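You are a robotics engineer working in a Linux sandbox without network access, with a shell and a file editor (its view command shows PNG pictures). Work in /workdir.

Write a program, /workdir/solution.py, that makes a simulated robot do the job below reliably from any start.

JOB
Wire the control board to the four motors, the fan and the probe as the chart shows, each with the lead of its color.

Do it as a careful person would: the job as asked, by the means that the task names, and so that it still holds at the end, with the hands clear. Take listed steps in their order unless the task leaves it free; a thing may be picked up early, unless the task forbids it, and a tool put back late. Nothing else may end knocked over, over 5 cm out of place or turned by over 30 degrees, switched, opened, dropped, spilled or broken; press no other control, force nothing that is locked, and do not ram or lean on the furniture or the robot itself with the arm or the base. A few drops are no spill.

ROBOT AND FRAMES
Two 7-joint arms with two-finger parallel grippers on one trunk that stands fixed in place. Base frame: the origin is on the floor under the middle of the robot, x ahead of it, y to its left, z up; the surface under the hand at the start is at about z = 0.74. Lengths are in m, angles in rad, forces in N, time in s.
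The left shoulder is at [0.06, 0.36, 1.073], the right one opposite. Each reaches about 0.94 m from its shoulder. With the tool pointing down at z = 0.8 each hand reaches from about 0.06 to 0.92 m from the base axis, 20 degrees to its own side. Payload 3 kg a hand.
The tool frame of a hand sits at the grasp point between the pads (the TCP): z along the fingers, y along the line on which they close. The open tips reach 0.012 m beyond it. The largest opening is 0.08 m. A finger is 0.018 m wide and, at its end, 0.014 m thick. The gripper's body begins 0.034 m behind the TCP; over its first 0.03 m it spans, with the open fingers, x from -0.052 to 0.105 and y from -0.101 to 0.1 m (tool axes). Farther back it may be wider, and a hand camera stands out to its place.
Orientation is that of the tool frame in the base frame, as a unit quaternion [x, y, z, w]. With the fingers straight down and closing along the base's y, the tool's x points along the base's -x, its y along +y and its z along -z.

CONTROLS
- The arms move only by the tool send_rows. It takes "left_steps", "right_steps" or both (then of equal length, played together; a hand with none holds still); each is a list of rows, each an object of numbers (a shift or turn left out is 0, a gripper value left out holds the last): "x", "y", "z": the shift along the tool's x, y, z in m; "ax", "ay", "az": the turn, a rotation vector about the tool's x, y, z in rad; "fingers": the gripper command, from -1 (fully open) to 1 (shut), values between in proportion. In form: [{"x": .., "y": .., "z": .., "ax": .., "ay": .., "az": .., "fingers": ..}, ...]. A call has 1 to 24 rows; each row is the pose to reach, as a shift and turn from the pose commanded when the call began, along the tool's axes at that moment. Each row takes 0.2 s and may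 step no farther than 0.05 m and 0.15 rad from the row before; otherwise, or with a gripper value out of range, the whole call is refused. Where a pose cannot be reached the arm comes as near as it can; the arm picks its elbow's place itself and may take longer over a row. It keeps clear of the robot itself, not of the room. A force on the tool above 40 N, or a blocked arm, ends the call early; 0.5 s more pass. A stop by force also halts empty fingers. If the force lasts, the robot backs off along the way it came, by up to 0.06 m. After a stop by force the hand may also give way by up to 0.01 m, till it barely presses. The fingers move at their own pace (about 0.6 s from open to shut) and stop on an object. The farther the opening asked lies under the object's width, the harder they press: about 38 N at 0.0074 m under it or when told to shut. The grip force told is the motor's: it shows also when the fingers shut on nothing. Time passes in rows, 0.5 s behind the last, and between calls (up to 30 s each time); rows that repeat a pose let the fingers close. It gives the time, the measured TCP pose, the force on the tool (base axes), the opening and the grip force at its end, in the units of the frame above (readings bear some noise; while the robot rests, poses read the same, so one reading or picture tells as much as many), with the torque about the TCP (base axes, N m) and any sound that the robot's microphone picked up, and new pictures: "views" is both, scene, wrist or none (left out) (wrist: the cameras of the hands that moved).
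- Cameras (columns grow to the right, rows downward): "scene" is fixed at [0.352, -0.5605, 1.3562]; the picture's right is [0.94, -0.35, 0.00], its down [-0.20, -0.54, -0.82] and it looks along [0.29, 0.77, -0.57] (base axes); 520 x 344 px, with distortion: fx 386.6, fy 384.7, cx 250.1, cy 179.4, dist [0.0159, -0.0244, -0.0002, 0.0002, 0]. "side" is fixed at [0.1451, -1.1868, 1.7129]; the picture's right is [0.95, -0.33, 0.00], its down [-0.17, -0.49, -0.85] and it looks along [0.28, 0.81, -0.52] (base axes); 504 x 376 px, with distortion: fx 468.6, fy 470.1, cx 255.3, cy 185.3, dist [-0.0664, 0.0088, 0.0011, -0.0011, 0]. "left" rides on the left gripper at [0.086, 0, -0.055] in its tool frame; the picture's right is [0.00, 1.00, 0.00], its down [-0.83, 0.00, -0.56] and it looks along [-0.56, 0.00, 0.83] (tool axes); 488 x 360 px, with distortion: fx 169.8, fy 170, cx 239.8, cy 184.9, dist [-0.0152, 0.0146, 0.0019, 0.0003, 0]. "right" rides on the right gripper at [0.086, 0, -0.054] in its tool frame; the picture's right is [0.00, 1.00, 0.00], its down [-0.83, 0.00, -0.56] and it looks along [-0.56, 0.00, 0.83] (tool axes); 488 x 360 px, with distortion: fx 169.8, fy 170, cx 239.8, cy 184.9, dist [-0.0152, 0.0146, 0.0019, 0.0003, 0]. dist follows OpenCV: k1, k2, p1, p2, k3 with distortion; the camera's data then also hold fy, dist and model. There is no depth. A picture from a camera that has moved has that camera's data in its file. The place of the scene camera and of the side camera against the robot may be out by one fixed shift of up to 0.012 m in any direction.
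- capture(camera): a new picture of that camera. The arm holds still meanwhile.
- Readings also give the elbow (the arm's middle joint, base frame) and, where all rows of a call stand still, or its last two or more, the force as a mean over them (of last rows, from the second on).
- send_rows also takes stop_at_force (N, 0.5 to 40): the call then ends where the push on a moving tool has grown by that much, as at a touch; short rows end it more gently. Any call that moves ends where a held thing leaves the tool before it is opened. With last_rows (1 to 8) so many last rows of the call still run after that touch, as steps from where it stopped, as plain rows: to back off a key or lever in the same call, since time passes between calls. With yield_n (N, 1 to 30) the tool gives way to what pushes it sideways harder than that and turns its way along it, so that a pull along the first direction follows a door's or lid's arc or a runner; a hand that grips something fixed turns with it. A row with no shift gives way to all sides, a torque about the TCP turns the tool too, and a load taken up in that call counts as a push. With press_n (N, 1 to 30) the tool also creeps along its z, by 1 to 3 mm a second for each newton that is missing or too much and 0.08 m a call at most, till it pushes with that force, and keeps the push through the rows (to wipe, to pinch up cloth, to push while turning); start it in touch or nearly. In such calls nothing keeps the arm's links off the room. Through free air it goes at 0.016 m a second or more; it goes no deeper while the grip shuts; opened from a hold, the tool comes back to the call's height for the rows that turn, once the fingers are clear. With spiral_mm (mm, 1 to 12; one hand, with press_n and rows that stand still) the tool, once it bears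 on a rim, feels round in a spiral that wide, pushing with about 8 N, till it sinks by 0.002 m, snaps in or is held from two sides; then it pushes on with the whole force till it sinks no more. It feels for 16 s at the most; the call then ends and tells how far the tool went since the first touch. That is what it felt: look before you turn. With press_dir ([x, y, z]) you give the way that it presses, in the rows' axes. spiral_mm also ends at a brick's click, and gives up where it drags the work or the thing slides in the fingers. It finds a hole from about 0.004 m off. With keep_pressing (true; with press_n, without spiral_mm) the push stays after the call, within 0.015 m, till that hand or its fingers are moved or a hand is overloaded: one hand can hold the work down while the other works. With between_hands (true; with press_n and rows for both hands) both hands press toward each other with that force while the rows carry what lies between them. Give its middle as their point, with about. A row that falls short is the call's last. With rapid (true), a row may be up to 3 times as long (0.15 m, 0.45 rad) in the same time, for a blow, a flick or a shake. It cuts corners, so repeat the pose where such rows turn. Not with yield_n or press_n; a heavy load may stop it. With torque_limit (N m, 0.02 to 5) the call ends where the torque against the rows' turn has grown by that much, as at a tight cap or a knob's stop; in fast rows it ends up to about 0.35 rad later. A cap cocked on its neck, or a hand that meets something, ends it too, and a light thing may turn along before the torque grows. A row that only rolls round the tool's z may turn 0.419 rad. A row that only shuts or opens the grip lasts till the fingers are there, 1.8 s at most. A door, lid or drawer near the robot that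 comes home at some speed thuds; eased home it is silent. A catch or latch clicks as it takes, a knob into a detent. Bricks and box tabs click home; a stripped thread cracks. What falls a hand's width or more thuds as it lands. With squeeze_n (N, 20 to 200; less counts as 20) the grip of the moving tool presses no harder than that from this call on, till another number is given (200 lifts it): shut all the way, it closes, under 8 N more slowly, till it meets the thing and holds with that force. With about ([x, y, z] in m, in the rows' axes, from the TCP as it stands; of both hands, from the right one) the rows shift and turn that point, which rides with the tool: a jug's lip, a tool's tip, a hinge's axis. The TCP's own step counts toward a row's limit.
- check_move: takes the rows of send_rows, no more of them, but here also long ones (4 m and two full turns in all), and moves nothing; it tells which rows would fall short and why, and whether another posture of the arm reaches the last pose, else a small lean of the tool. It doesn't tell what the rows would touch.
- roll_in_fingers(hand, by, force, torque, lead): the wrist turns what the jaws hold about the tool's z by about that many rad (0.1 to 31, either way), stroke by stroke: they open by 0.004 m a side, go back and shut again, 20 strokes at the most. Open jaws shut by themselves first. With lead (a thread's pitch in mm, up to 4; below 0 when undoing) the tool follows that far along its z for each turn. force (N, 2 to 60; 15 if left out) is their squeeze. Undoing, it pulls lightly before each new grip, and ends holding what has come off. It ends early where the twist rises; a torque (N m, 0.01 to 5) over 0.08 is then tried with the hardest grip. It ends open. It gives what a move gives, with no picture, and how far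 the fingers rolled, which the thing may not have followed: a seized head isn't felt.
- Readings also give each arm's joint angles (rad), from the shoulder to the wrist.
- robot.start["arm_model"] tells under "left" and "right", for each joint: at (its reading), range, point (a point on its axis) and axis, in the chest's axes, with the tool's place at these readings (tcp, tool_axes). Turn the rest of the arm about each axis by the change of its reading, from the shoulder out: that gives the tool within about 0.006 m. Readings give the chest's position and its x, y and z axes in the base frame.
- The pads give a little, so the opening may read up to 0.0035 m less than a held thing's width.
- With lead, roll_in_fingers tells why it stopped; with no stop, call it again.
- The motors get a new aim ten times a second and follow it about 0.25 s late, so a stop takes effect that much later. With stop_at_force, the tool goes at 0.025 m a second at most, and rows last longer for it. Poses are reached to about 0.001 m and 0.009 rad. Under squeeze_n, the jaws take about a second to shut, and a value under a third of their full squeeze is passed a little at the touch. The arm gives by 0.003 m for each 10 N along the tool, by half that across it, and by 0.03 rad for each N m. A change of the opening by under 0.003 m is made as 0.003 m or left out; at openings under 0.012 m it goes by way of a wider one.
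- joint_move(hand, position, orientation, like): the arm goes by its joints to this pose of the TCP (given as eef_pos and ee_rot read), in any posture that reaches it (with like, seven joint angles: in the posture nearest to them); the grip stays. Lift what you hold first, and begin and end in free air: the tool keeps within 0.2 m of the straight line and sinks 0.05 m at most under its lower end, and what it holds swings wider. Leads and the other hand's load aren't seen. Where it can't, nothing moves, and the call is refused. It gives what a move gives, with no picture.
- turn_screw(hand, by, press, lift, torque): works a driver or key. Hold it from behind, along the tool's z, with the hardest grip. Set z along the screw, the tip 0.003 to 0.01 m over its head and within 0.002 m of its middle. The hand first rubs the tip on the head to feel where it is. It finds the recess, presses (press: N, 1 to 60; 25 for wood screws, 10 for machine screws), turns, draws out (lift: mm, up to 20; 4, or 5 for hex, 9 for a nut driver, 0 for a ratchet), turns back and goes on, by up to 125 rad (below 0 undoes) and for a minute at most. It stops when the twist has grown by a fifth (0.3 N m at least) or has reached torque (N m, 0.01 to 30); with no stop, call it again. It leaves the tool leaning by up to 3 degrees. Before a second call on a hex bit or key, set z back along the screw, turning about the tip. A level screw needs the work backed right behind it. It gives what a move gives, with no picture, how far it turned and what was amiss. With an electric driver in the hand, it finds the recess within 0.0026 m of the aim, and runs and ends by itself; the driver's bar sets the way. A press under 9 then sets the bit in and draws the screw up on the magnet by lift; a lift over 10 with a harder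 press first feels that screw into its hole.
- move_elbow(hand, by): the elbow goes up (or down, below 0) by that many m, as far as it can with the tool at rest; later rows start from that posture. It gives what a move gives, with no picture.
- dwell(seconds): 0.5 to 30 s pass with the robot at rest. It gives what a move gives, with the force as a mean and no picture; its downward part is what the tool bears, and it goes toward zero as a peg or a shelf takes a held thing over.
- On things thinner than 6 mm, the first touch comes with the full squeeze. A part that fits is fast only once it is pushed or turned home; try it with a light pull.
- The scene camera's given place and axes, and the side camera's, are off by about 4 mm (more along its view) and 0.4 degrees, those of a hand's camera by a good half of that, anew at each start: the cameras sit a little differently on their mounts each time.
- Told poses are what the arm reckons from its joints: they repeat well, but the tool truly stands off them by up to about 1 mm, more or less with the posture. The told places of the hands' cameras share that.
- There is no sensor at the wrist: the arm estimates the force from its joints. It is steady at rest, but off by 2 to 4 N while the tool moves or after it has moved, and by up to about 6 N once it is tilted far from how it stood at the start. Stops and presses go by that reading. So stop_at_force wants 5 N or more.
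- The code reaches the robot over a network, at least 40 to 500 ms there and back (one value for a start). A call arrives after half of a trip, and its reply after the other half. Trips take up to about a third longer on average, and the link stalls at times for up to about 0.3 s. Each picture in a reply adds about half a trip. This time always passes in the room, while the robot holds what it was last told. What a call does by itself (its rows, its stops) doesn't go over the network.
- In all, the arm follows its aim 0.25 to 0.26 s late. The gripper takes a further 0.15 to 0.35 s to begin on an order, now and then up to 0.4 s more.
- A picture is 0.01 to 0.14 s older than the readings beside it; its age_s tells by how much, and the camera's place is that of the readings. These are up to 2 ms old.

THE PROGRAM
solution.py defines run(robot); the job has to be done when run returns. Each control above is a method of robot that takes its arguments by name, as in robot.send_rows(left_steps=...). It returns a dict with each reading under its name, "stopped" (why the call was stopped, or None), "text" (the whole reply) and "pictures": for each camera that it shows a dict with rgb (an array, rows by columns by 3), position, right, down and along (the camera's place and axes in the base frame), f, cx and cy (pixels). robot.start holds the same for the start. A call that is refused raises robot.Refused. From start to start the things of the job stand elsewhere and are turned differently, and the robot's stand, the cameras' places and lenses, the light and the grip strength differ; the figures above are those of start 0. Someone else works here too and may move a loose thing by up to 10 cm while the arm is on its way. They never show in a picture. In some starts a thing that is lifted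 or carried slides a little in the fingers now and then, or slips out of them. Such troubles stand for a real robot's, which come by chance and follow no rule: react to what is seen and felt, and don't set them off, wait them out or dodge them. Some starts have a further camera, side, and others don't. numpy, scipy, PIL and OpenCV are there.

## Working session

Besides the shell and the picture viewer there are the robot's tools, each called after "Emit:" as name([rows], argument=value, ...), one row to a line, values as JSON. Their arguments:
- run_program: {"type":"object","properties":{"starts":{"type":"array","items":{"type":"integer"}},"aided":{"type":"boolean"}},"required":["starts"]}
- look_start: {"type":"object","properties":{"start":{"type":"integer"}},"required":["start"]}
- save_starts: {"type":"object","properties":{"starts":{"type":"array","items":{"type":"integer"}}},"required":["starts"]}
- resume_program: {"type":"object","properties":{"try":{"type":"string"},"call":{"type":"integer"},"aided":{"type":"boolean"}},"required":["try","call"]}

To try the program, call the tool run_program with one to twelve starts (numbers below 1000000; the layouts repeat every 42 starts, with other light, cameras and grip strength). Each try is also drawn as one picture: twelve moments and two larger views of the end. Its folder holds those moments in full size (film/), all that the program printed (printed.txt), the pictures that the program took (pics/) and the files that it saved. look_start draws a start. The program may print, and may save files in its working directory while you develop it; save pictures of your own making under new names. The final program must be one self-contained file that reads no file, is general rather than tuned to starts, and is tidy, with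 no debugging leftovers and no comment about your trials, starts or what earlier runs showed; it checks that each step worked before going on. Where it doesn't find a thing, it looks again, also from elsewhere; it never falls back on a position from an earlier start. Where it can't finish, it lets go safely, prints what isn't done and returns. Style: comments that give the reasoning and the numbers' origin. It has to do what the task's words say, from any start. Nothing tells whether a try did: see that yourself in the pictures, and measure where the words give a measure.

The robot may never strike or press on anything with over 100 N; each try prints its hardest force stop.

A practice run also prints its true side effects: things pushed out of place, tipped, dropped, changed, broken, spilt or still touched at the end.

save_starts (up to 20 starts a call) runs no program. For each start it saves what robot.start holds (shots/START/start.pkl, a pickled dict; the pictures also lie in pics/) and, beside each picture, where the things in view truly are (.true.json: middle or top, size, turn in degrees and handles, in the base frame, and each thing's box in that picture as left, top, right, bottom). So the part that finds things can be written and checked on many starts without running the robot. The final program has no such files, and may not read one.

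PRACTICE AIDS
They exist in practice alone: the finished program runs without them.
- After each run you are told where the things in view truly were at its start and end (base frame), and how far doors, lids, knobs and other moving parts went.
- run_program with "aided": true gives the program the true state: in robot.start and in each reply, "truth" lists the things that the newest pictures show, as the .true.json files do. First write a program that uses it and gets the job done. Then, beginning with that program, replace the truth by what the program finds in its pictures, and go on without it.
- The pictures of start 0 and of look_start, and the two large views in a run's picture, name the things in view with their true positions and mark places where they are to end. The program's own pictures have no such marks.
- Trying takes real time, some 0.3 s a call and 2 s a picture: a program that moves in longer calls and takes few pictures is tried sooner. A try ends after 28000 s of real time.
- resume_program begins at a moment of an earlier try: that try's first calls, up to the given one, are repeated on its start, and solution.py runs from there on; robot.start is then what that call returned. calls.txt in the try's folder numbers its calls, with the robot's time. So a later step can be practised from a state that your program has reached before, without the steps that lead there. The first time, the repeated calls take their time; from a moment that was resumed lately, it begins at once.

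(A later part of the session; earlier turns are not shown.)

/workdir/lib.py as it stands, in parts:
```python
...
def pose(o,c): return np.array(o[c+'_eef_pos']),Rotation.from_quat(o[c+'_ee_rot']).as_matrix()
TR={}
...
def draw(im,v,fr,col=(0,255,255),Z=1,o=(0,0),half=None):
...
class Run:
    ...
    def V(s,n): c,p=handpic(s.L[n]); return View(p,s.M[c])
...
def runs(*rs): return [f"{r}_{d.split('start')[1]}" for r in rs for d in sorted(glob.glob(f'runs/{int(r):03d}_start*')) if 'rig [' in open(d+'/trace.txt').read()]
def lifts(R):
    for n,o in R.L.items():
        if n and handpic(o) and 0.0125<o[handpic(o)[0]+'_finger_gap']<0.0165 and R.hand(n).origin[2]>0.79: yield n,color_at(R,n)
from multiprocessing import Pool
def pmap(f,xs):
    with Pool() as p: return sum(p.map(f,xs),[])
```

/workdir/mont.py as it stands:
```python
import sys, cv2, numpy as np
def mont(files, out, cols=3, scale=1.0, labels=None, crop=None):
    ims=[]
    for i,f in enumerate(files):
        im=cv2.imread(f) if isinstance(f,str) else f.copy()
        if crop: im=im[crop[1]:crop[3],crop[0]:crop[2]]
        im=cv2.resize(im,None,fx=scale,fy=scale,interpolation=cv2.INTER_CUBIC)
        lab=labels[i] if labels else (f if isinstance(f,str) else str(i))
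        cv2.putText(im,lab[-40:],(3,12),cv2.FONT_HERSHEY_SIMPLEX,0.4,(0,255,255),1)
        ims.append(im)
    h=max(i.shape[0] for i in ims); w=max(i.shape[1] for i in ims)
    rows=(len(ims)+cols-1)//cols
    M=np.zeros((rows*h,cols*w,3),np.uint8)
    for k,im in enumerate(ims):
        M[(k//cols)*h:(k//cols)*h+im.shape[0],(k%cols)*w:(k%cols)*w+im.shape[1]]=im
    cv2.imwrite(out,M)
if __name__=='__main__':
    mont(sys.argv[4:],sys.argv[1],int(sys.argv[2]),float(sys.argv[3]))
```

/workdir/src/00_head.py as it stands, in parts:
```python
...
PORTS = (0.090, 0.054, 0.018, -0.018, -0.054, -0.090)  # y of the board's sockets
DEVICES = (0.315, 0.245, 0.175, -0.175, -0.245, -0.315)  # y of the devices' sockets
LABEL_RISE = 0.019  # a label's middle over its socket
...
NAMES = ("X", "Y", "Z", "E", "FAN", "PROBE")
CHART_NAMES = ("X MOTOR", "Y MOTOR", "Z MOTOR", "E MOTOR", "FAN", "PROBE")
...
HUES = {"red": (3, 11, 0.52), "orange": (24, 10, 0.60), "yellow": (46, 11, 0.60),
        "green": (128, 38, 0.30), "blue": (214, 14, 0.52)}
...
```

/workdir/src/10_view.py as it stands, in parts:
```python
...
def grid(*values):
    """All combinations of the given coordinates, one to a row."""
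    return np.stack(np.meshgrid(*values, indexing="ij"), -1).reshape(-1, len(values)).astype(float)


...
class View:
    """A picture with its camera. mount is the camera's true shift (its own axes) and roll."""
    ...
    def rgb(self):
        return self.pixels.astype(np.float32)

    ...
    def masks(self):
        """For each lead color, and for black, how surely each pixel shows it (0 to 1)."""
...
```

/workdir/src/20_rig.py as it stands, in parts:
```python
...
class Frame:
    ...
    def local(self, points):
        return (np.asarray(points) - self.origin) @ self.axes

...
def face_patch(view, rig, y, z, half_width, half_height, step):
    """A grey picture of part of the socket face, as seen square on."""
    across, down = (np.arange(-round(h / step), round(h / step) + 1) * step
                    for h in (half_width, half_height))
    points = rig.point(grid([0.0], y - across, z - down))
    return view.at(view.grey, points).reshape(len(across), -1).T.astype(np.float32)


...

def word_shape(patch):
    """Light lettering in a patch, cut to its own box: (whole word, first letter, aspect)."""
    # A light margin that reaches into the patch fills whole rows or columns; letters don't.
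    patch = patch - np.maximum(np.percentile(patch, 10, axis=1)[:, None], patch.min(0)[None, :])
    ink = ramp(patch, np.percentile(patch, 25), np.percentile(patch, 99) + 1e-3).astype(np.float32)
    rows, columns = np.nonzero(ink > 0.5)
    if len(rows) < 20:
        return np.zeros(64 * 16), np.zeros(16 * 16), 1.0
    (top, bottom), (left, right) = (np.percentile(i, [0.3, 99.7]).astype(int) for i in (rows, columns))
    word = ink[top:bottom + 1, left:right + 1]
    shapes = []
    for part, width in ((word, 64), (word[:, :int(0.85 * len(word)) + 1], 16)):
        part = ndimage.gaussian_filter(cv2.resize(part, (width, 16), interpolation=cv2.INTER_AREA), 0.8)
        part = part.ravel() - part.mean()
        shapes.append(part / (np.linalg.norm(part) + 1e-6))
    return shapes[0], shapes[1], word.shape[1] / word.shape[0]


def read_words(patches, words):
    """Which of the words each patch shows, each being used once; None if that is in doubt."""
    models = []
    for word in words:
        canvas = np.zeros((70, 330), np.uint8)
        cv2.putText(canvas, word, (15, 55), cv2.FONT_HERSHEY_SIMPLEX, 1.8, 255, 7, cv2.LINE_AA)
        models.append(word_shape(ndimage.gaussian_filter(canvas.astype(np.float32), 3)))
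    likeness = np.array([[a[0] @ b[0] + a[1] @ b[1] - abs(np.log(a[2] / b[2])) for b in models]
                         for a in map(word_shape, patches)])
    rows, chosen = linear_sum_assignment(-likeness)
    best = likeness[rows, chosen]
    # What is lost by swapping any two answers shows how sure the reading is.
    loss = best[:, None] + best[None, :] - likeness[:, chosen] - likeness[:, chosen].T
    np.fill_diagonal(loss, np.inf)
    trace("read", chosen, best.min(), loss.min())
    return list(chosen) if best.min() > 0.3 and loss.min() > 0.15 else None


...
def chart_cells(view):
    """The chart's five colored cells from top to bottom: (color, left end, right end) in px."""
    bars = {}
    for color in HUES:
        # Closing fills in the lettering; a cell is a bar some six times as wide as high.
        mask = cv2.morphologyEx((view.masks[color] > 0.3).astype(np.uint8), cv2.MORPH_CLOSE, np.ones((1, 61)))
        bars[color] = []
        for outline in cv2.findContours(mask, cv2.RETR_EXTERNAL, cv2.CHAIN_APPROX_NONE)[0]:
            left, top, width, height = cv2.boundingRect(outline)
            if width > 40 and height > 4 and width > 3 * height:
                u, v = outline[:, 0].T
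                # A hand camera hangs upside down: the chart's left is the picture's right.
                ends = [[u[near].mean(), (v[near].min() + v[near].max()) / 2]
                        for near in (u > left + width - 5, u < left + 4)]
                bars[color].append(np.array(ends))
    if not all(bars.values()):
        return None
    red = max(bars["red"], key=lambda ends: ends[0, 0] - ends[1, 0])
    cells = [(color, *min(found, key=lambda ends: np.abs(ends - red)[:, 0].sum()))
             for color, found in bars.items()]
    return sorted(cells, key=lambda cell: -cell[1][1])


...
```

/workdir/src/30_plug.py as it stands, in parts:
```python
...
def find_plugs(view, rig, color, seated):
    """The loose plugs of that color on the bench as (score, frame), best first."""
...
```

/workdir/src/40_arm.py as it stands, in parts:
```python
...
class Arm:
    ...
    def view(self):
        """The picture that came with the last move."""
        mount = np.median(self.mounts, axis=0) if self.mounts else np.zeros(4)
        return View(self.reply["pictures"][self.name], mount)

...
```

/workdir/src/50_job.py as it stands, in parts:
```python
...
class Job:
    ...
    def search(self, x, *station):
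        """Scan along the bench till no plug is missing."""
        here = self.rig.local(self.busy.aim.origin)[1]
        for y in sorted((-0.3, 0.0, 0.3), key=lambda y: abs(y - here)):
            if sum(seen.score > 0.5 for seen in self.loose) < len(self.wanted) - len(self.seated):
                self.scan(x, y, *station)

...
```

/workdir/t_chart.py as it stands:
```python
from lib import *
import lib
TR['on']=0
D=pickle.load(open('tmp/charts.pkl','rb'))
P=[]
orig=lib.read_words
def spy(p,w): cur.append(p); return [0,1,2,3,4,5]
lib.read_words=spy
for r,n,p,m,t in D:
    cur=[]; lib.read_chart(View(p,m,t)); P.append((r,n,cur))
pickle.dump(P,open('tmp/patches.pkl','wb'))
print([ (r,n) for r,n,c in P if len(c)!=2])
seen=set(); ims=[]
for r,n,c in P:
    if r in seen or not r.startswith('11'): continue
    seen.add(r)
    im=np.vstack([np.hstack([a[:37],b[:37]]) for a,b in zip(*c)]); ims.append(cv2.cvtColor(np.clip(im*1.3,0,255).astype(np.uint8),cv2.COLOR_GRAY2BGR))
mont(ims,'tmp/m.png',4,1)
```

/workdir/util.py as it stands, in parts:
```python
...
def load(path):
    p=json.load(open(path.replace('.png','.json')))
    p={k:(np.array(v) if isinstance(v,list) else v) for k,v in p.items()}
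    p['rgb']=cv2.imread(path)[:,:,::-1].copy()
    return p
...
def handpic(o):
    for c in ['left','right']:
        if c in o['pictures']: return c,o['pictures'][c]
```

View /workdir/tmp/m.png

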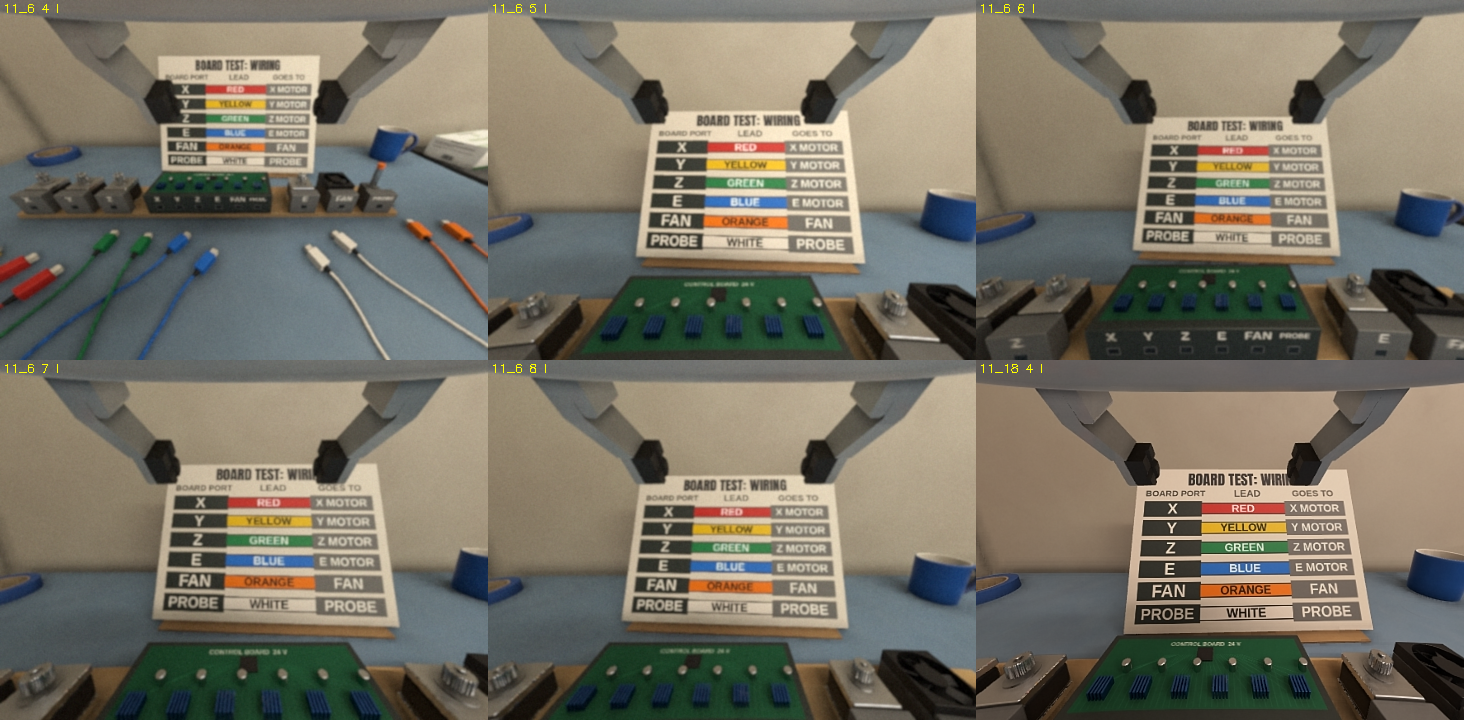

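```bash
cd /workdir && cat > t_c2.py <<'EOF'
from lib import *
TR['on']=0
D=pickle.load(open('tmp/charts.pkl','rb'))
seen=set(); ims=[]
for r,n,p,m,t in D:
    if r in seen: continue
    seen.add(r); v=View(p,m,t)
    g=v.rgb[100:240,170:330].reshape(-1,3); w=np.median(g[g.min(1)>np.percentile(g.min(1),85)],0)
    print(r,t.astype(int),w.astype(int),(t/w/(t/w)[1]).round(2),end=' | ')
    if r in('11_18','11_6'):
        o=np.zeros((360,488,3))
        for c,k in zip(HUES,[(0,0,255),(0,140,255),(0,255,255),(0,255,0),(255,0,0)]): o+=v.masks[c][...,None]*k
        ims+=[np.clip(v.balanced*130,0,255).astype(np.uint8)[::-1,::-1,::-1].copy(),o.clip(0,255).astype(np.uint8)[::-1,::-1].copy()]
        print(chart_cells(v))
mont(ims,'tmp/m.png',2,1)
EOF
python t_c2.py
```

```text
8_1 [105 121 135] [254 247 232] [0.84 1.   1.19] | 8_7 [121 132 142] [236 217 197] [0.84 1.   1.18] | 9_0 [ 95 110 124] [238 232 221] [0.84 1.   1.18] | 9_10 [109 134 152] [230 234 227] [0.83 1.   1.17] | 9_23 [106 127 141] [237 241 229] [0.85 1.   1.17] | 9_7 [126 137 147] [255 250 227] [0.9  1.   1.18] | 10_0 [ 91 105 118] [241 236 225] [0.85 1.   1.18] | 10_12 [ 99 108 115] [255 249 223] [0.9  1.   1.19] | 10_13 [102 113 122] [213 197 177] [0.83 1.   1.2 ] | 10_15 [ 89 105 115] [214 207 191] [0.82 1.   1.19] | 10_2 [113 123 128] [255 255 230] [0.92 1.   1.15] | 10_23 [103 123 137] [240 245 235] [0.85 1.   1.16] | 10_26 [128 141 152] [243 231 214] [0.86 1.   1.16] | 10_30 [116 132 139] [251 241 218] [0.84 1.   1.16] | 10_35 [113 120 125] [237 215 188] [0.85 1.   1.19] | 10_5 [114 131 143] [228 218 202] [0.83 1.   1.18] | 10_7 [123 134 143] [255 251 228] [0.9  1.   1.17] | 10_8 [125 132 141] [255 230 207] [0.85 1.   1.19] | 11_0 [ 91 105 118] [241 236 225] [0.85 1.   1.18] | 11_11 [105 121 131] [237 230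 210] [0.84 1.   1.19] | 11_16 [105 124 145] [251 250 245] [0.84 1.   1.19] | 11_17 [ 94 104 109] [223 208 185] [0.84 1.   1.18] | 11_18 [104 110 115] [225 203 179] [0.85 1.   1.19] | [('red', array([261.2, 211. ]), array([180.06, 211.  ])), ('yellow', array([261.95, 191.5 ]), array([179.12, 192.  ])), ('green', array([262.19, 171.5 ]), array([176.81, 172.5 ])), ('blue', array([262.07, 150.5 ]), array([175.75, 151.5 ])), ('orange', array([305.29, 132.  ]), array([173.06, 130.  ]))]
11_23 [104 123 138] [240 246 236] [0.87 1.   1.17] | 11_3 [103 117 124] [234 227 206] [0.85 1.   1.17] | 11_35 [113 121 125] [237 215 188] [0.85 1.   1.18] | 11_4 [112 131 143] [255 247 228] [0.83 1.   1.18] | 11_6 [ 99 110 115] [241 224 196] [0.84 1.   1.19] | [('red', array([267.14, 212.  ]), array([192., 212.])), ('yellow', array([268.14, 195.  ]), array([191.92, 194.  ])), ('green', array([269.14, 177.  ]), array([190.86, 175.5 ])), ('blue', array([269.83, 158.  ]), array([190.86, 157.  ])), ('orange', array([271.62, 138.  ]), array([189.21, 137.  ]))]
11_7 [123 134 144] [255 251 228] [0.9  1.   1.18] | 11_9 [ 90 104 115] [231 223 207] [0.84 1.   1.19] | 
```

View /workdir/tmp/m.png

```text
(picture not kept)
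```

```bash
cd /workdir && python - <<'EOF'
s=open('src/20_rig.py').read()
old='''        # Closing fills in the lettering; a cell is a bar some six times as wide as high.
        mask = cv2.morphologyEx((view.masks[color] > 0.3).astype(np.uint8), cv2.MORPH_CLOSE, np.ones((1, 61)))
'''
new='''        # Opening drops the colored fringes of sharp edges, closing fills in the lettering.
        mask = cv2.morphologyEx((view.masks[color] > 0.3).astype(np.uint8), cv2.MORPH_OPEN, np.ones((3, 3)))
        mask = cv2.morphologyEx(mask, cv2.MORPH_CLOSE, np.ones((1, 71)))
'''
assert old in s
s=s.replace(old,new).replace("            if width > 40 and height > 4 and width > 3 * height:\n","            if width > 40 and height > 4 and width > 3 * height:  # a cell is about 80 by 12 px\n")
open('src/20_rig.py','w').write(s)
EOF
python t_chart.py
```

```text
[]
```

View /workdir/tmp/m.png

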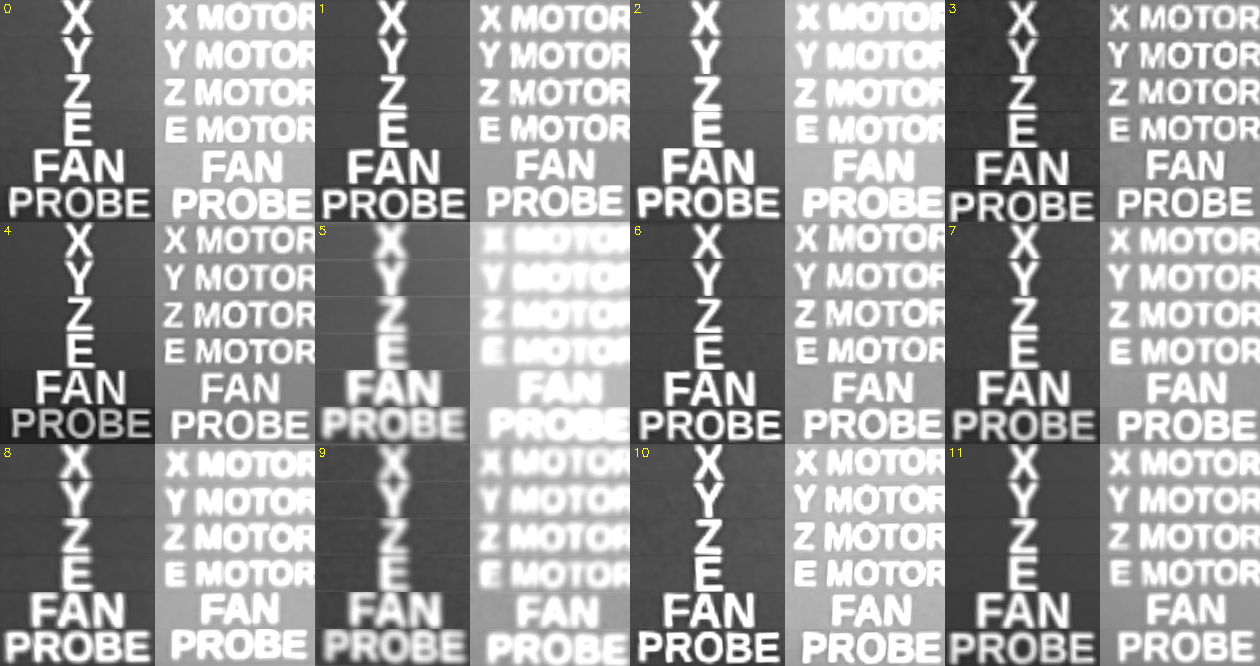

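```bash
cd /workdir && cat > t_lab0.py <<'EOF'
from lib import *
import lib
TR['on']=0
def f(r):
    R=Run(r); n=int(re.search(r'\[(\d+)\] rig',R.T).group(1))
    ks=[k for k in range(n,0,-1) if handpic(R.L[k])][:3][::-1]
    views={}
    for g,k in zip((DEVICES[:3],PORTS,DEVICES[3:]),ks): views.update({y:R.V(k) for y in g})
    return [(r,n,[[face_patch(views[y], R.rig, y, LABEL_RISE, 0.017 if y in PORTS else 0.021, 0.0068, 0.0002) for y in ys] for ys in (PORTS,DEVICES)])]
pickle.dump(pmap(f,runs(8,9,10,11)),open('tmp/labels.pkl','wb'))
EOF
python t_lab0.py; cat > t_word.py <<'EOF'
from lib import *
import lib,sys
TR['on']=0
C=pickle.load(open('tmp/patches.pkl','rb')); Lb=pickle.load(open('tmp/labels.pkl','rb'))
def ev(name,S,k,words,blur=0):
    res=[]; t=time.time()
    for r,n,c in S:
        p=[ndimage.gaussian_filter(x,blur) if blur else x for x in c[k]]
        lib.read_words(p,words); ch,b,l=TR['read']; res.append((l if list(ch)==list(range(6)) else -l,b,r))
    res.sort(); print(name,blur,'wrong',sum(x[0]<0 for x in res),'low',[(round(float(x[0]),2),x[2]) for x in res[:4]],'median',round(res[len(res)//2][0],2),'minbest',round(min(x[1] for x in res),2),round((time.time()-t)/len(S),2))
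for b in (0,2):
    ev('port',C,0,NAMES,b); ev('goes',C,1,CHART_NAMES,b); ev('plab',Lb,0,NAMES,b); ev('dlab',Lb,1,NAMES,b)
EOF
python t_word.py; cp src/20_rig.py tmp/20_rig_old.py; python - <<'EOF'
s=open('/workdir/src/20_rig.py').read()
i=s.index('def word_shape'); j=s.index('    rows, chosen = linear_sum_assignment')
s=s[:i]+'''def lettering(text, width, height, blur):
    """Bold light text that fills a box of that size, with a margin of 4 px."""
    canvas = np.zeros((90, 400), np.uint8)
    cv2.putText(canvas, text, (15, 65), cv2.FONT_HERSHEY_SIMPLEX, 1.8, 255, 7, cv2.LINE_AA)
    left, top, across, down = cv2.boundingRect(canvas)
    ink = cv2.resize(canvas[top:top + down, left:left + across], (round(width), round(height)),
                     interpolation=cv2.INTER_AREA)
    return ndimage.gaussian_filter(np.pad(ink.astype(np.float32), 4), blur, mode="constant")


def likenesses(patch, words):
    """How much the light lettering in a patch looks like each word, whole and by its first letter."""
    # A light margin that reaches into the patch fills whole rows or columns; letters don't.
    patch = patch - np.maximum(patch.min(1)[:, None], patch.min(0)[None, :])
    patch = np.pad(np.maximum(patch - np.percentile(patch, 15), 0), 10).astype(np.float32)
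    rows, columns = np.nonzero(patch >= 0.45 * np.percentile(patch, 99.5))
    (top, bottom), (left, right) = (np.percentile(i, [0.3, 99.7]).astype(int) for i in (rows, columns))
    height, width = bottom + 1 - top, right + 1 - left
    if min(height, width) < 10 or min(top, left) < 10:
        return np.zeros(len(words))

    def match(text, widths):
        window = np.pad(patch, ((0, 0), (0, height)))[top - 8:bottom + 9, left - 8:left + round(max(widths)) + 8]
        return max(cv2.matchTemplate(window, lettering(text, *size), cv2.TM_CCOEFF_NORMED).max()
                   for size in grid(widths, height * np.array([0.85, 0.93, 1]), height * np.array([0.05, 0.1])))

    # A letter is about 0.85 times as wide as high.
    return [match(word, [width - 2, width + 2]) + 2 * match(word[0], height * np.array([0.65, 0.75, 0.85, 0.95]))
            - abs(np.log(width / height / 0.85 / len(word))) for word in words]


def read_words(patches, words):
    """Which of the words each patch shows, each being used once; None if that is in doubt."""
    likeness = np.array([likenesses(patch, words) for patch in patches])
'''+s[j:]
open('/workdir/src/20_rig.py','w').write(s)
EOF
python t_word.py
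```

```text
port 0 wrong 0 low [(0.97, '11_6'), (0.99, '11_6'), (1.09, '11_6'), (1.12, '11_6')] median 1.56 minbest 0.9 0.01
goes 0 wrong 5 low [(-0.05, '10_12'), (-0.04, '11_6'), (-0.03, '11_6'), (-0.03, '11_6')] median 0.46 minbest 0.76 0.01
plab 0 wrong 0 low [(1.49, '9_23'), (1.57, '11_23'), (1.57, '11_6'), (1.6, '10_12')] median 1.79 minbest 1.17 0.01
dlab 0 wrong 0 low [(1.62, '9_23'), (1.69, '11_23'), (1.71, '10_23'), (1.75, '11_6')] median 1.88 minbest 0.9 0.01
port 2 wrong 0 low [(0.82, '9_23'), (0.82, '11_6'), (0.86, '11_6'), (0.86, '11_6')] median 1.35 minbest 0.56 0.01
goes 2 wrong 9 low [(-0.07, '10_12'), (-0.06, '11_6'), (-0.05, '11_6'), (-0.03, '11_6')] median 0.16 minbest 0.7 0.01
plab 2 wrong 0 low [(1.51, '11_23'), (1.52, '10_2'), (1.55, '9_23'), (1.57, '11_6')] median 1.75 minbest 1.19 0.01
dlab 2 wrong 0 low [(1.5, '9_23'), (1.58, '11_23'), (1.7, '10_23'), (1.7, '11_6')] median 1.86 minbest 0.9 0.01
port 0 wrong 0 low [(0.67, '11_6'), (0.69, '11_6'), (0.71, '9_23'), (0.81, '11_6')] median 1.22 minbest 2.14 0.56
goes 0 wrong 0 low [(0.35, '11_6'), (0.38, '11_6'), (0.38, '11_6'), (0.39, '9_23')] median 0.61 minbest 2.34 0.63
plab 0 wrong 0 low [(1.22, '9_23'), (1.26, '11_23'), (1.28, '10_23'), (1.36, '11_6')] median 1.62 minbest 2.32 0.7
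dlab 0 wrong 0 low [(1.31, '9_23'), (1.32, '11_23'), (1.34, '10_23'), (1.49, '11_6')] median 1.72 minbest 2.21 0.77
port 2 wrong 0 low [(0.37, '11_6'), (0.46, '9_23'), (0.47, '11_6'), (0.51, '11_6')] median 1.04 minbest 1.94 0.56
goes 2 wrong 0 low [(0.24, '11_6'), (0.27, '11_6'), (0.28, '10_12'), (0.31, '9_23')] median 0.48 minbest 2.45 0.63
plab 2 wrong 0 low [(1.16, '9_23'), (1.23, '10_23'), (1.23, '11_23'), (1.24, '10_2')] median 1.49 minbest 2.45 0.85
dlab 2 wrong 0 low [(1.25, '9_23'), (1.26, '11_23'), (1.27, '10_23'), (1.42, '11_6')] median 1.64 minbest 2.2 0.93
```

```bash
cd /workdir && sed -i 's/best.min() > 0.3 and loss.min() > 0.15/best.min() > 1.5 and loss.min() > 0.12/' src/20_rig.py && python - <<'EOF'
from lib import *
R=Run('11_18')
for n in list(range(176,208)):
    o=R.L[n]; p,Rm=pose(o,'right'); y,pi,r=Rotation.from_matrix(Rm@np.diag([-1,1,-1])).as_euler('ZYX')
    print(n,(p*1000).astype(int),np.degrees([y,-pi]).astype(int),np.array(o['right_joint angles']),(np.array(o['right_elbow'])*1000).astype(int),np.array(o['right_force']).astype(int),(np.array(o['left_eef_pos'])*1000).astype(int))
print(R.L[187]['text'][-500:])
EOF
sed -n '/^\[17[6-9]\]/,/^\[208\]/p' runs/011_start18/trace.txt | grep -E "scan|tuck|CONNECT" | cut -c1-250
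```

```text
176 [790 -14 779] [ 0 12] [ 0.5   1.16 -0.07  1.03 -0.06  0.76  0.52] [ 346 -211 1122] [-6 -2  4] [598 469 999]
177 [790 -14 779] [ 0 12] [ 0.5   1.16 -0.07  1.03 -0.06  0.76  0.52] [ 346 -211 1122] [-1  0  0] [598 469 999]
178 [790 -14 826] [ 0 12] [ 0.5   1.07 -0.07  1.09 -0.06  0.8   0.51] [ 341 -214 1153] [ 0  0 -2] [598 469 999]
179 [637 184 929] [ 0 14] [ 0.85  0.85 -0.1   1.21 -0.14  0.91  0.88] [ 257 -146 1221] [ 0  0 -1] [598 470 999]
180 [ 678 -166  929] [ 0 14] [ 0.44  0.38 -0.13  2.03 -0.07  0.5   0.39] [ 238 -288 1337] [-1  0  0] [598 469 999]
181 [ 875 -158  852] [39 14] [ 0.15  1.18  0.15  0.83 -0.02  0.91 -0.5 ] [ 377 -299 1118] [-1  1  0] [598 469 999]
182 [ 858 -159  852] [-39  15] [ 0.42  1.17 -0.27  0.85  0.03  1.    1.01] [ 362 -250 1124] [0 0 0] [598 469 999]
183 [ 807 -172  828] [-39  15] [ 0.49  0.96 -0.29  1.31  0.01  0.75  1.02] [ 340 -237 1189] [1 0 0] [598 469 999]
184 [ 843 -108  830] [-40  15] [ 0.48  1.23 -0.27  0.8   0.02  1.01  1.1 ] [ 358 -229 1105] [ 12 -10   3] [ 599  470 1000]
185 [ 843 -108  830] [-40  15] [ 0.48  1.23 -0.27  0.8   0.02  1.01  1.1 ] [ 358 -229 1105] [ 12 -10   3] [ 599  469 1000]
186 [ 843 -108  830] [-40  15] [ 0.48  1.23 -0.27  0.8   0.02  1.01  1.1 ] [ 358 -229 1105] [ 12 -10   3] [ 599  469 1000]
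187 [ 842 -110  831] [-40  15] [ 0.48  1.2  -0.28  0.84  0.02  0.99  1.1 ] [ 356 -229 1111] [16  3 -3] [599 469 999]
188 [ 842 -110  831] [-40  15] [ 0.48  1.2  -0.28  0.84  0.02  0.99  1.1 ] [ 356 -229 1111] [16  3 -3] [599 469 999]
189 [ 842 -110  831] [-40  15] [ 0.48  1.2  -0.28  0.84  0.02  0.99  1.1 ] [ 356 -229 1111] [16  3 -3] [599 469 999]
190 [ 602 -473  998] [ 0 15] [ 0.01  0.01 -0.22  2.34  0.13  0.54 -0.33] [ 145 -377 1387] [0 0 0] [ 599  470 1000]
191 [ 602 -473  998] [ 0 15] [ 0.01  0.01 -0.22  2.34  0.13  0.54 -0.33] [ 145 -377 1387] [0 0 0] [679 623 930]
192 [ 602 -473  997] [ 0 15] [ 0.01  0.01 -0.22  2.34  0.13  0.54 -0.33] [ 145 -377 1387] [0 0 0] [638 530 930]
193 [ 602 -473  998] [ 0 15] [ 0.01  0.01 -0.22  2.34  0.13  0.54 -0.33] [ 145 -377 1387] [0 0 0] [639 200 930]
194 [ 602 -473  998] [ 0 15] [ 0.01  0.01 -0.22  2.34  0.13  0.54 -0.33] [ 145 -377 1387] [0 0 0] [600 469 999]
195 [688 197 855] [40 15] [ 0.68  1.13  0.09  0.92 -0.1   0.83  0.05] [ 304 -153 1132] [0 0 0] [600 469 999]
196 [693 129 830] [40 15] [ 0.58  0.99  0.1   1.26 -0.1   0.64 -0.01] [ 313 -182 1179] [0 0 0] [600 468 999]
197 [622 213 830] [40 15] [ 0.74  0.99  0.07  1.24 -0.13  0.65  0.16] [ 283 -146 1176] [0 0 0] [600 469 999]
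198 [622 213 830] [40 15] [ 0.74  0.99  0.07  1.24 -0.13  0.65  0.16] [ 283 -146 1176] [0 0 0] [600 469 999]
199 [622 213 830] [40 15] [ 0.74  0.99  0.07  1.24 -0.13  0.65  0.16] [ 283 -146 1176] [0 0 0] [600 469 999]
200 [ 601 -474  998] [ 0 15] [ 0.01  0.01 -0.22  2.35  0.14  0.53 -0.34] [ 143 -378 1388] [0 0 0] [ 601  469 1000]
201 [ 601 -474  998] [ 0 15] [ 0.01  0.01 -0.22  2.35  0.13  0.53 -0.33] [ 143 -378 1388] [0 0 0] [679 571 930]
202 [ 601 -474  998] [ 0 15] [ 0.01  0.01 -0.22  2.35  0.13  0.53 -0.33] [ 143 -378 1388] [-1 -1  0] [638 531 930]
203 [ 601 -474  998] [ 0 15] [ 0.01  0.01 -0.22  2.35  0.13  0.53 -0.33] [ 143 -378 1388] [0 0 0] [620 188 930]
204 [ 601 -474  998] [ 0 15] [ 0.01  0.01 -0.22  2.35  0.13  0.53 -0.33] [ 142 -376 1388] [0 0 0] [638 230 930]
205 [ 601 -474  998] [ 0 15] [ 0.01  0.01 -0.22  2.35  0.13  0.53 -0.33] [ 142 -378 1388] [0 0 0] [600 470 999]
206 [ 676 -190  930] [ 0 15] [ 0.38  0.35 -0.11  2.07 -0.06  0.47  0.33] [ 235 -299 1342] [ 0  0 -1] [ 599  470 1000]
207 [ 882 -179  853] [40 15] [ 0.12  1.2   0.16  0.79 -0.02  0.93 -0.54] [ 380 -308 1110] [ 1 -1  0] [ 599  470 1000]
_force: 6.2
right_joint angles: [0.483, 1.204, -0.276, 0.836, 0.019, 0.988, 1.1]
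right_elbow: [0.3569, -0.229, 1.1119]
right joints allow a turn about the tool's z of: [1.047, -4.887]
chest position: [0.0004, 0.0001, 1.0729]
chest axes: [[1.0, 0.0, -0.0005], [0.0, 1.0, -0.0001], [0.0005, 0.0001, 1.0]]
stops so far: 1, the hardest at 57 N
stopped in row 2 (right hand): the force on the tool passed its limit at 57 N (the readings are from after the stop); the commanded pose is now the measured one
[179] scan [('yellow', -67, 391, -135, 68), ('yellow', -83, 329, -134, 65), ('white', 69, -397, 143, 68), ('white', 78, -381, 86, 67)] {('orange', 'white'): 29, ('white', 'orange'): 25}
[180] scan [('yellow', -67, 391, -135, 68), ('yellow', -83, 329, -134, 65), ('white', 69, -397, 143, 68), ('white', 78, -381, 86, 67)] {('orange', 'white'): 29, ('white', 'orange'): 25}
[180] CONNECT white -0.09 right
[191] scan [('yellow', -73, 344, -11, 86), ('yellow', -61, 403, -11, 86), ('white', 78, -381, 86, 67)] {('orange', 'white'): 29, ('white', 'orange'): 25}
[192] scan [('yellow', -74, 344, -11, 75), ('yellow', -62, 404, -22, 73), ('white', 78, -381, 86, 67), ('white', -129, -30, -49, 50)] {('orange', 'white'): 29, ('white', 'orange'): 25}
[193] scan [('yellow', -73, 341, -7, 79), ('yellow', -62, 404, -22, 73), ('white', -130, -44, 75, 70), ('white', -146, -42, 75, 69)] {('orange', 'white'): 29, ('white', 'orange'): 25}
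[194] CONNECT white -0.32 right
[201] scan [('yellow', -61, 402, -11, 87), ('yellow', -74, 343, -14, 85), ('white', -146, -42, 75, 69)] {('orange', 'white'): 29, ('white', 'orange'): 25}
[202] scan [('yellow', -73, 344, -11, 79), ('yellow', -62, 402, -12, 78), ('white', -146, -42, 75, 69), ('white', -124, -30, -42, 53)] {('orange', 'white'): 29, ('white', 'orange'): 25}
[203] scan [('yellow', -73, 341, -7, 84), ('yellow', -64, 382, -124, 49), ('white', -146, -43, 75, 69), ('white', -130, -45, 75, 68)] {('orange', 'white'): 29, ('white', 'orange'): 25}
[204] scan [('yellow', -73, 341, -11, 88), ('yellow', -67, 391, -135, 69), ('white', 78, -419, 139, 66), ('white', -130, -45, 75, 66)] {('orange', 'white'): 29, ('white', 'orange'): 25}
[206] scan [('yellow', -73, 341, -11, 88), ('yellow', -67, 391, -135, 69), ('white', 78, -419, 139, 66), ('white', -130, -45, 75, 66)] {('orange', 'white'): 29, ('white', 'orange'): 25}
[206] CONNECT white -0.32 right
[212] tuck left -0.29 [  2.6  42.1 -37.5 198.3  44.5  55.2 -65.8] [ 0.2  0.1  0.5 -0.6  0.7  0.4]
[212] scan [('yellow', -61, 403, -11, 89), ('yellow', -73, 344, -11, 87), ('white', -130, -45, 75, 66)] {('orange', 'white'): 29, ('white', 'orange'): 25}
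[213] scan [('yellow', -73, 344, -12, 78), ('yellow', -62, 404, -22, 75), ('white', -127, -34, -90, 49)] {('orange', 'white'): 29, ('white', 'orange'): 25}
[214] scan [('yellow', -73, 341, -11, 89), ('yellow', -67, 391, -135, 68), ('white', -130, -45, 75, 69), ('white', 80, -421, 135, 63)] {('orange', 'white'): 29, ('white', 'orange'): 25}
[217] tuck right 0.29 [ 31.1  35.1  -3.8 206.3 -12.2  47.6  37.5] [-0.2  0.6  0.2  4.9  0.7  1.1]
[217] scan [('yellow', -73, 341, -11, 89), ('yellow', -67, 391, -135, 68), ('white', -130, -45, 75, 69), ('white', 80, -421, 135, 63)] {('orange', 'white'): 29, ('white', 'orange'): 25}
[217] CONNECT white -0.32 right
[222] scan [('yellow', -61, 402, -11, 89), ('yellow', -73, 344, -12, 86), ('white', -130, -45, 75, 69)] {('orange', 'white'): 29, ('white', 'orange'): 25}
[224] tuck left -0.28 [ -1.2  27.6 -27.4 218.9  33.   45.7 -55. ] [-0.4  0.1  0.5  1.  -0.8 -1.2]
[224] scan [('yellow', -74, 343, -14, 77), ('yellow', -63, 403, -22, 75), ('white', -124, -31, -46, 55)] {('orange', 'white'): 29, ('white', 'orange'): 25}
[225] scan [('yellow', -74, 341, -11, 87), ('yellow', -67, 390, -135, 69), ('white', -130, -45, 75, 67), ('white', 78, -420, 139, 64)] {('orange', 'white'): 29, ('white', 'orange'): 25}
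[225] CONNECT white -0.09 left
[233] scan [('yellow', -63, 403, -11, 86), ('yellow', -73, 344, -14, 86), ('white', 78, -420, 139, 64)] {('orange', 'white'): 29, ('white', 'orange'): 25}
[234] scan [('yellow', -73, 343, -11, 76), ('yellow', -62, 404, -22, 76), ('white', 78, -420, 139, 64), ('white', -126, -28, -37, 52)] {('orange', 'white'): 29, ('white', 'orange'): 25}
[234] CONNECT yellow 0.054 left
[250] scan [('yellow', -76, 358, 60, 88), ('white', 78, -420, 139, 64), ('white', -126, -28, -37, 52)] {('orange', 'white'): 29, ('white', 'orange'): 25}
[250] CONNECT yellow 0.24 left
[268] tuck right 0.35 [ 33.3  35.6  -5.9 205.8 -12.2  48.3  38.2] [-0.1  0.5 -0.4  1.  -0.8 -4.6]
[268] scan [('white', 78, -420, 139, 64), ('white', -126, -28, -37, 52)] {('orange', 'white'): 29, ('white', 'orange'): 25}
[268] CONNECT white -0.32 right
[272] scan [('white', -135, -44, 75, 70), ('white', 78, -389, 87, 68)] {('orange', 'white'): 29, ('white', 'orange'): 25}
[273] CONNECT white -0.09 left
[288] tuck left 0.33 [ 78.4  89.9  -8.7 111.9 -12.9  93.9  79.9] [ 0.  -0.6 -0.2 -1.4 -2.2  1.9]
[288] scan [('white', -136, -128, 56, 90), ('white', 78, -389, 87, 68)] {('orange', 'white'): 29, ('white', 'orange'): 25}
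[289] CONNECT white -0.32 right
[294] scan [('white', -140, -128, 60, 91), ('white', -156, -43, 79, 88)] {('orange', 'white'): 29, ('white', 'orange'): 25}
[295] CONNECT white -0.09 left
[310] scan [('white', -118, -119, 60, 71)] {('orange', 'white'): 29, ('white', 'orange'): 25}
[311] CONNECT white -0.32 right
[326] scan [('white', -115, -154, 48, 92)] {('orange', 'white'): 29, ('white', 'orange'): 25}
[327] scan [('white', -114, -153, 46, 93)] {('orange', 'white'): 29, ('white', 'orange'): 25}
[328] CONNECT white -0.32 right
```

View /workdir/runs/011_start18/film.png

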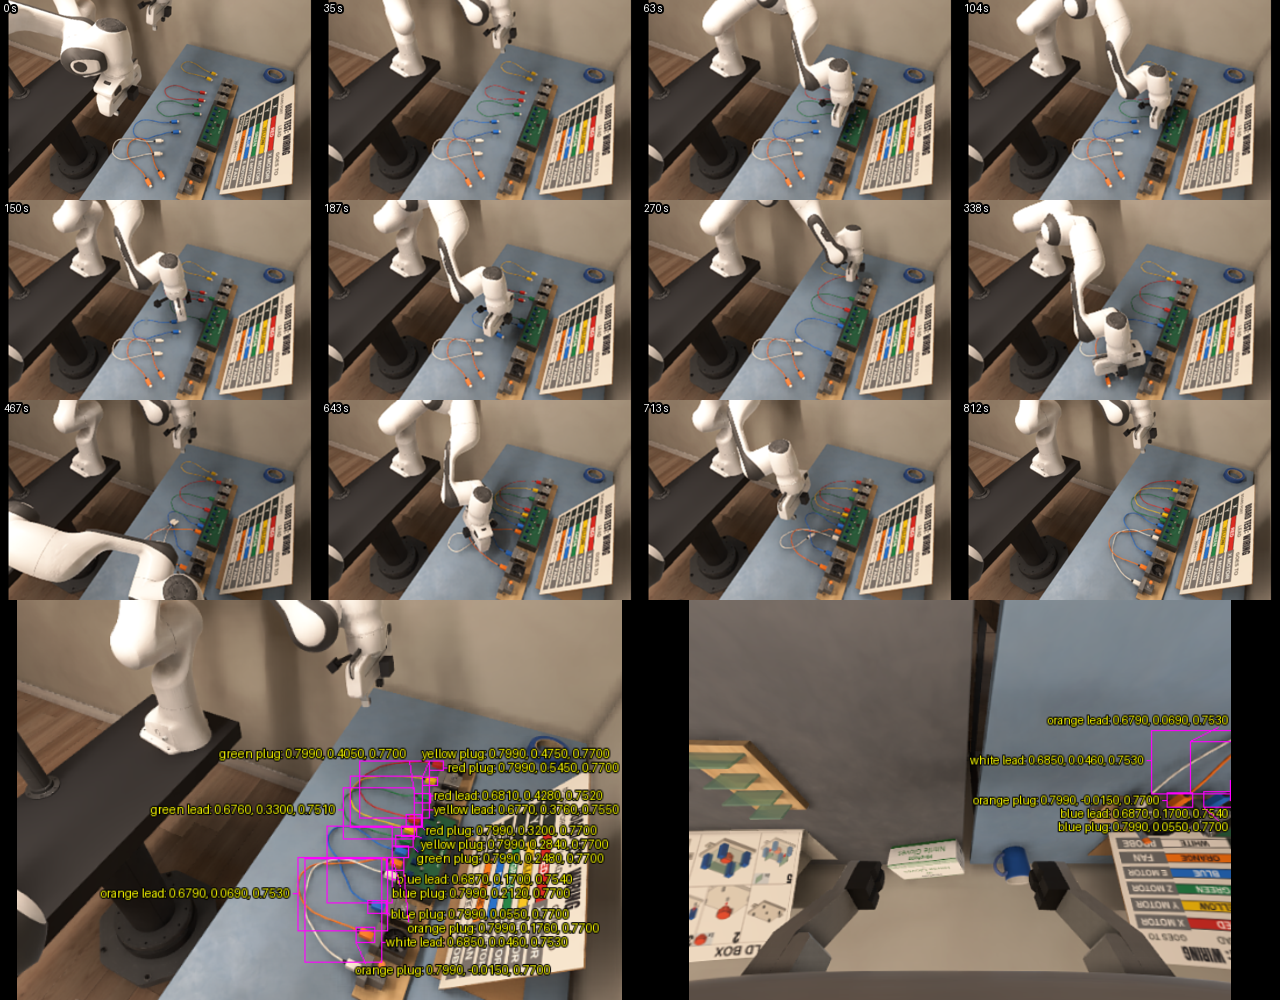

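```bash
cd /workdir; grep -h -o "'[^']*reach[^']*'" runs/0{09,10,11}_*/trace.txt | sed 's/[0-9.]\+/N/g' | sort | uniq -c | head -5; cat > t_x.py <<'EOF'
from lib import *
R=Run('11_18'); ims=[]
for n in (179,193,217,225):
    v=R.V(n); im=v.pixels[:,:,::-1].copy()
    for c in ('white','yellow'):
        for s,p in find_plugs(v,R.rig,c,[]):
            if s>0.4: draw(im,v,p,(255,0,255)); d=p.origin-v.position; print(n,c,round(s,2),R.rig.local(p.origin)*1000,int(np.degrees(p.yaw)),'obl',int(np.degrees(np.arccos(-d[2]/np.linalg.norm(d)))))
    ims.append(im[::-1,::-1].copy())
mont(ims,'tmp/m.png',2,1.5)
EOF
python t_x.py
```

```text
      3 'left hand out of reach, approached as far as the arm can: row N (row N: joint N, N at its end (N is at the shoulder); short by N m and N rad)'
179 white 0.68 [  68.87 -397.53  -23.  ] 143 obl 66
179 white 0.67 [  78.37 -381.    -23.  ] 86 obl 66
179 white 0.67 [-134.19  -44.09  -23.  ] 78 obl 32
179 white 0.6 [-149.49  -41.08  -23.  ] 78 obl 29
179 yellow 0.65 [-83.19 329.42 -23.  ] -133 obl 63
193 white 0.7 [-130.    -43.99  -23.  ] 75 obl 32
193 white 0.69 [-146.5   -42.28  -23.  ] 75 obl 29
193 white 0.64 [  78.02 -410.47  -23.  ] 143 obl 67
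193 white 0.54 [  77.99 -381.96  -23.  ] 146 obl 66
193 yellow 0.79 [-73.39 341.1  -23.  ] -6 obl 63Traceback (most recent call last):
  File "/workdir/t_x.py", line 4, in <module>
    v=R.V(n); im=v.pixels[:,:,::-1].copy()
  File "/workdir/lib.py", line 47, in V
    def V(s,n): c,p=handpic(s.L[n]); return View(p,s.M[c])
                ^^^
TypeError: cannot unpack non-iterable NoneType object
```

View /workdir/tmp/m.png

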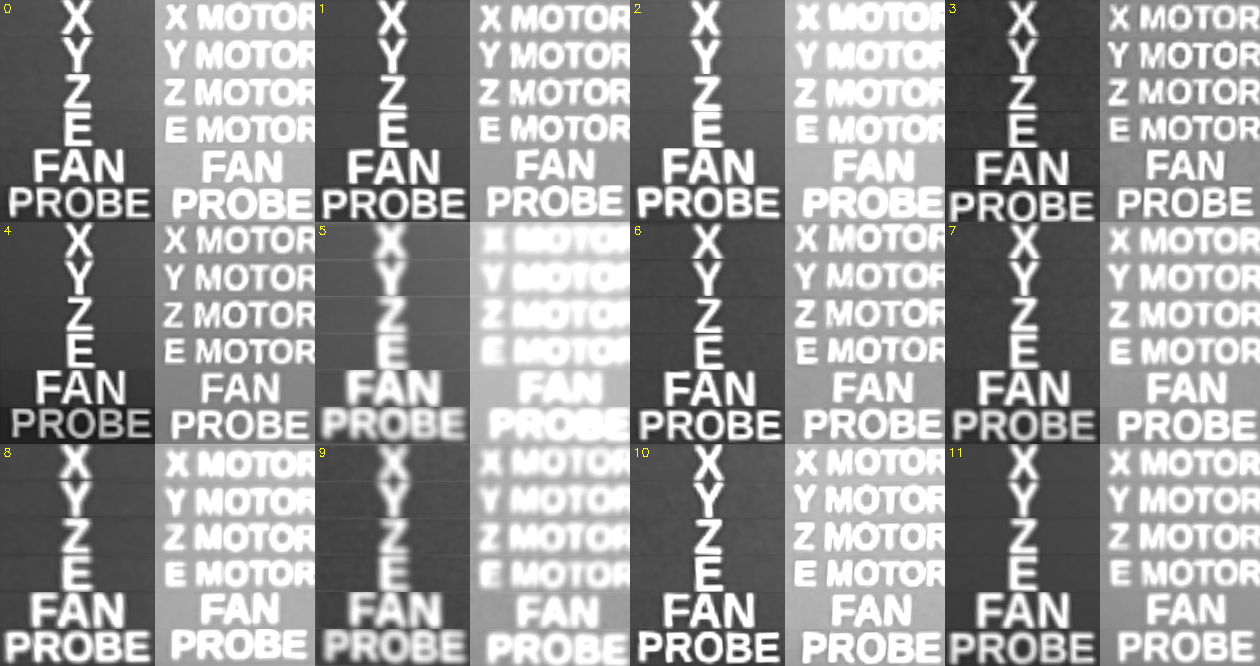

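```bash
cd /workdir && sed -i 's/(179,193,217,225)/(179,192,216,226)/; s/,2,1.5)/,2,1.3)/' t_x.py && python t_x.py | tail -9
```

```text
179 white 0.67 [-134.19  -44.09  -23.  ] 78 obl 32
179 white 0.6 [-149.49  -41.08  -23.  ] 78 obl 29
179 yellow 0.65 [-83.19 329.42 -23.  ] -133 obl 63
192 white 0.5 [-128.52  -30.02  -23.  ] -49 obl 59
192 yellow 0.75 [-74.1  343.29 -23.  ] -11 obl 43
192 yellow 0.74 [-62.  403.6 -23. ] -21 obl 47
216 white 0.41 [-173.1  -237.97  -23.  ] -172 obl 42
226 white 0.78 [-145.9   -41.58  -23.  ] 71 obl 26
226 white 0.77 [-129.69  -43.49  -23.  ] 74 obl 30
```

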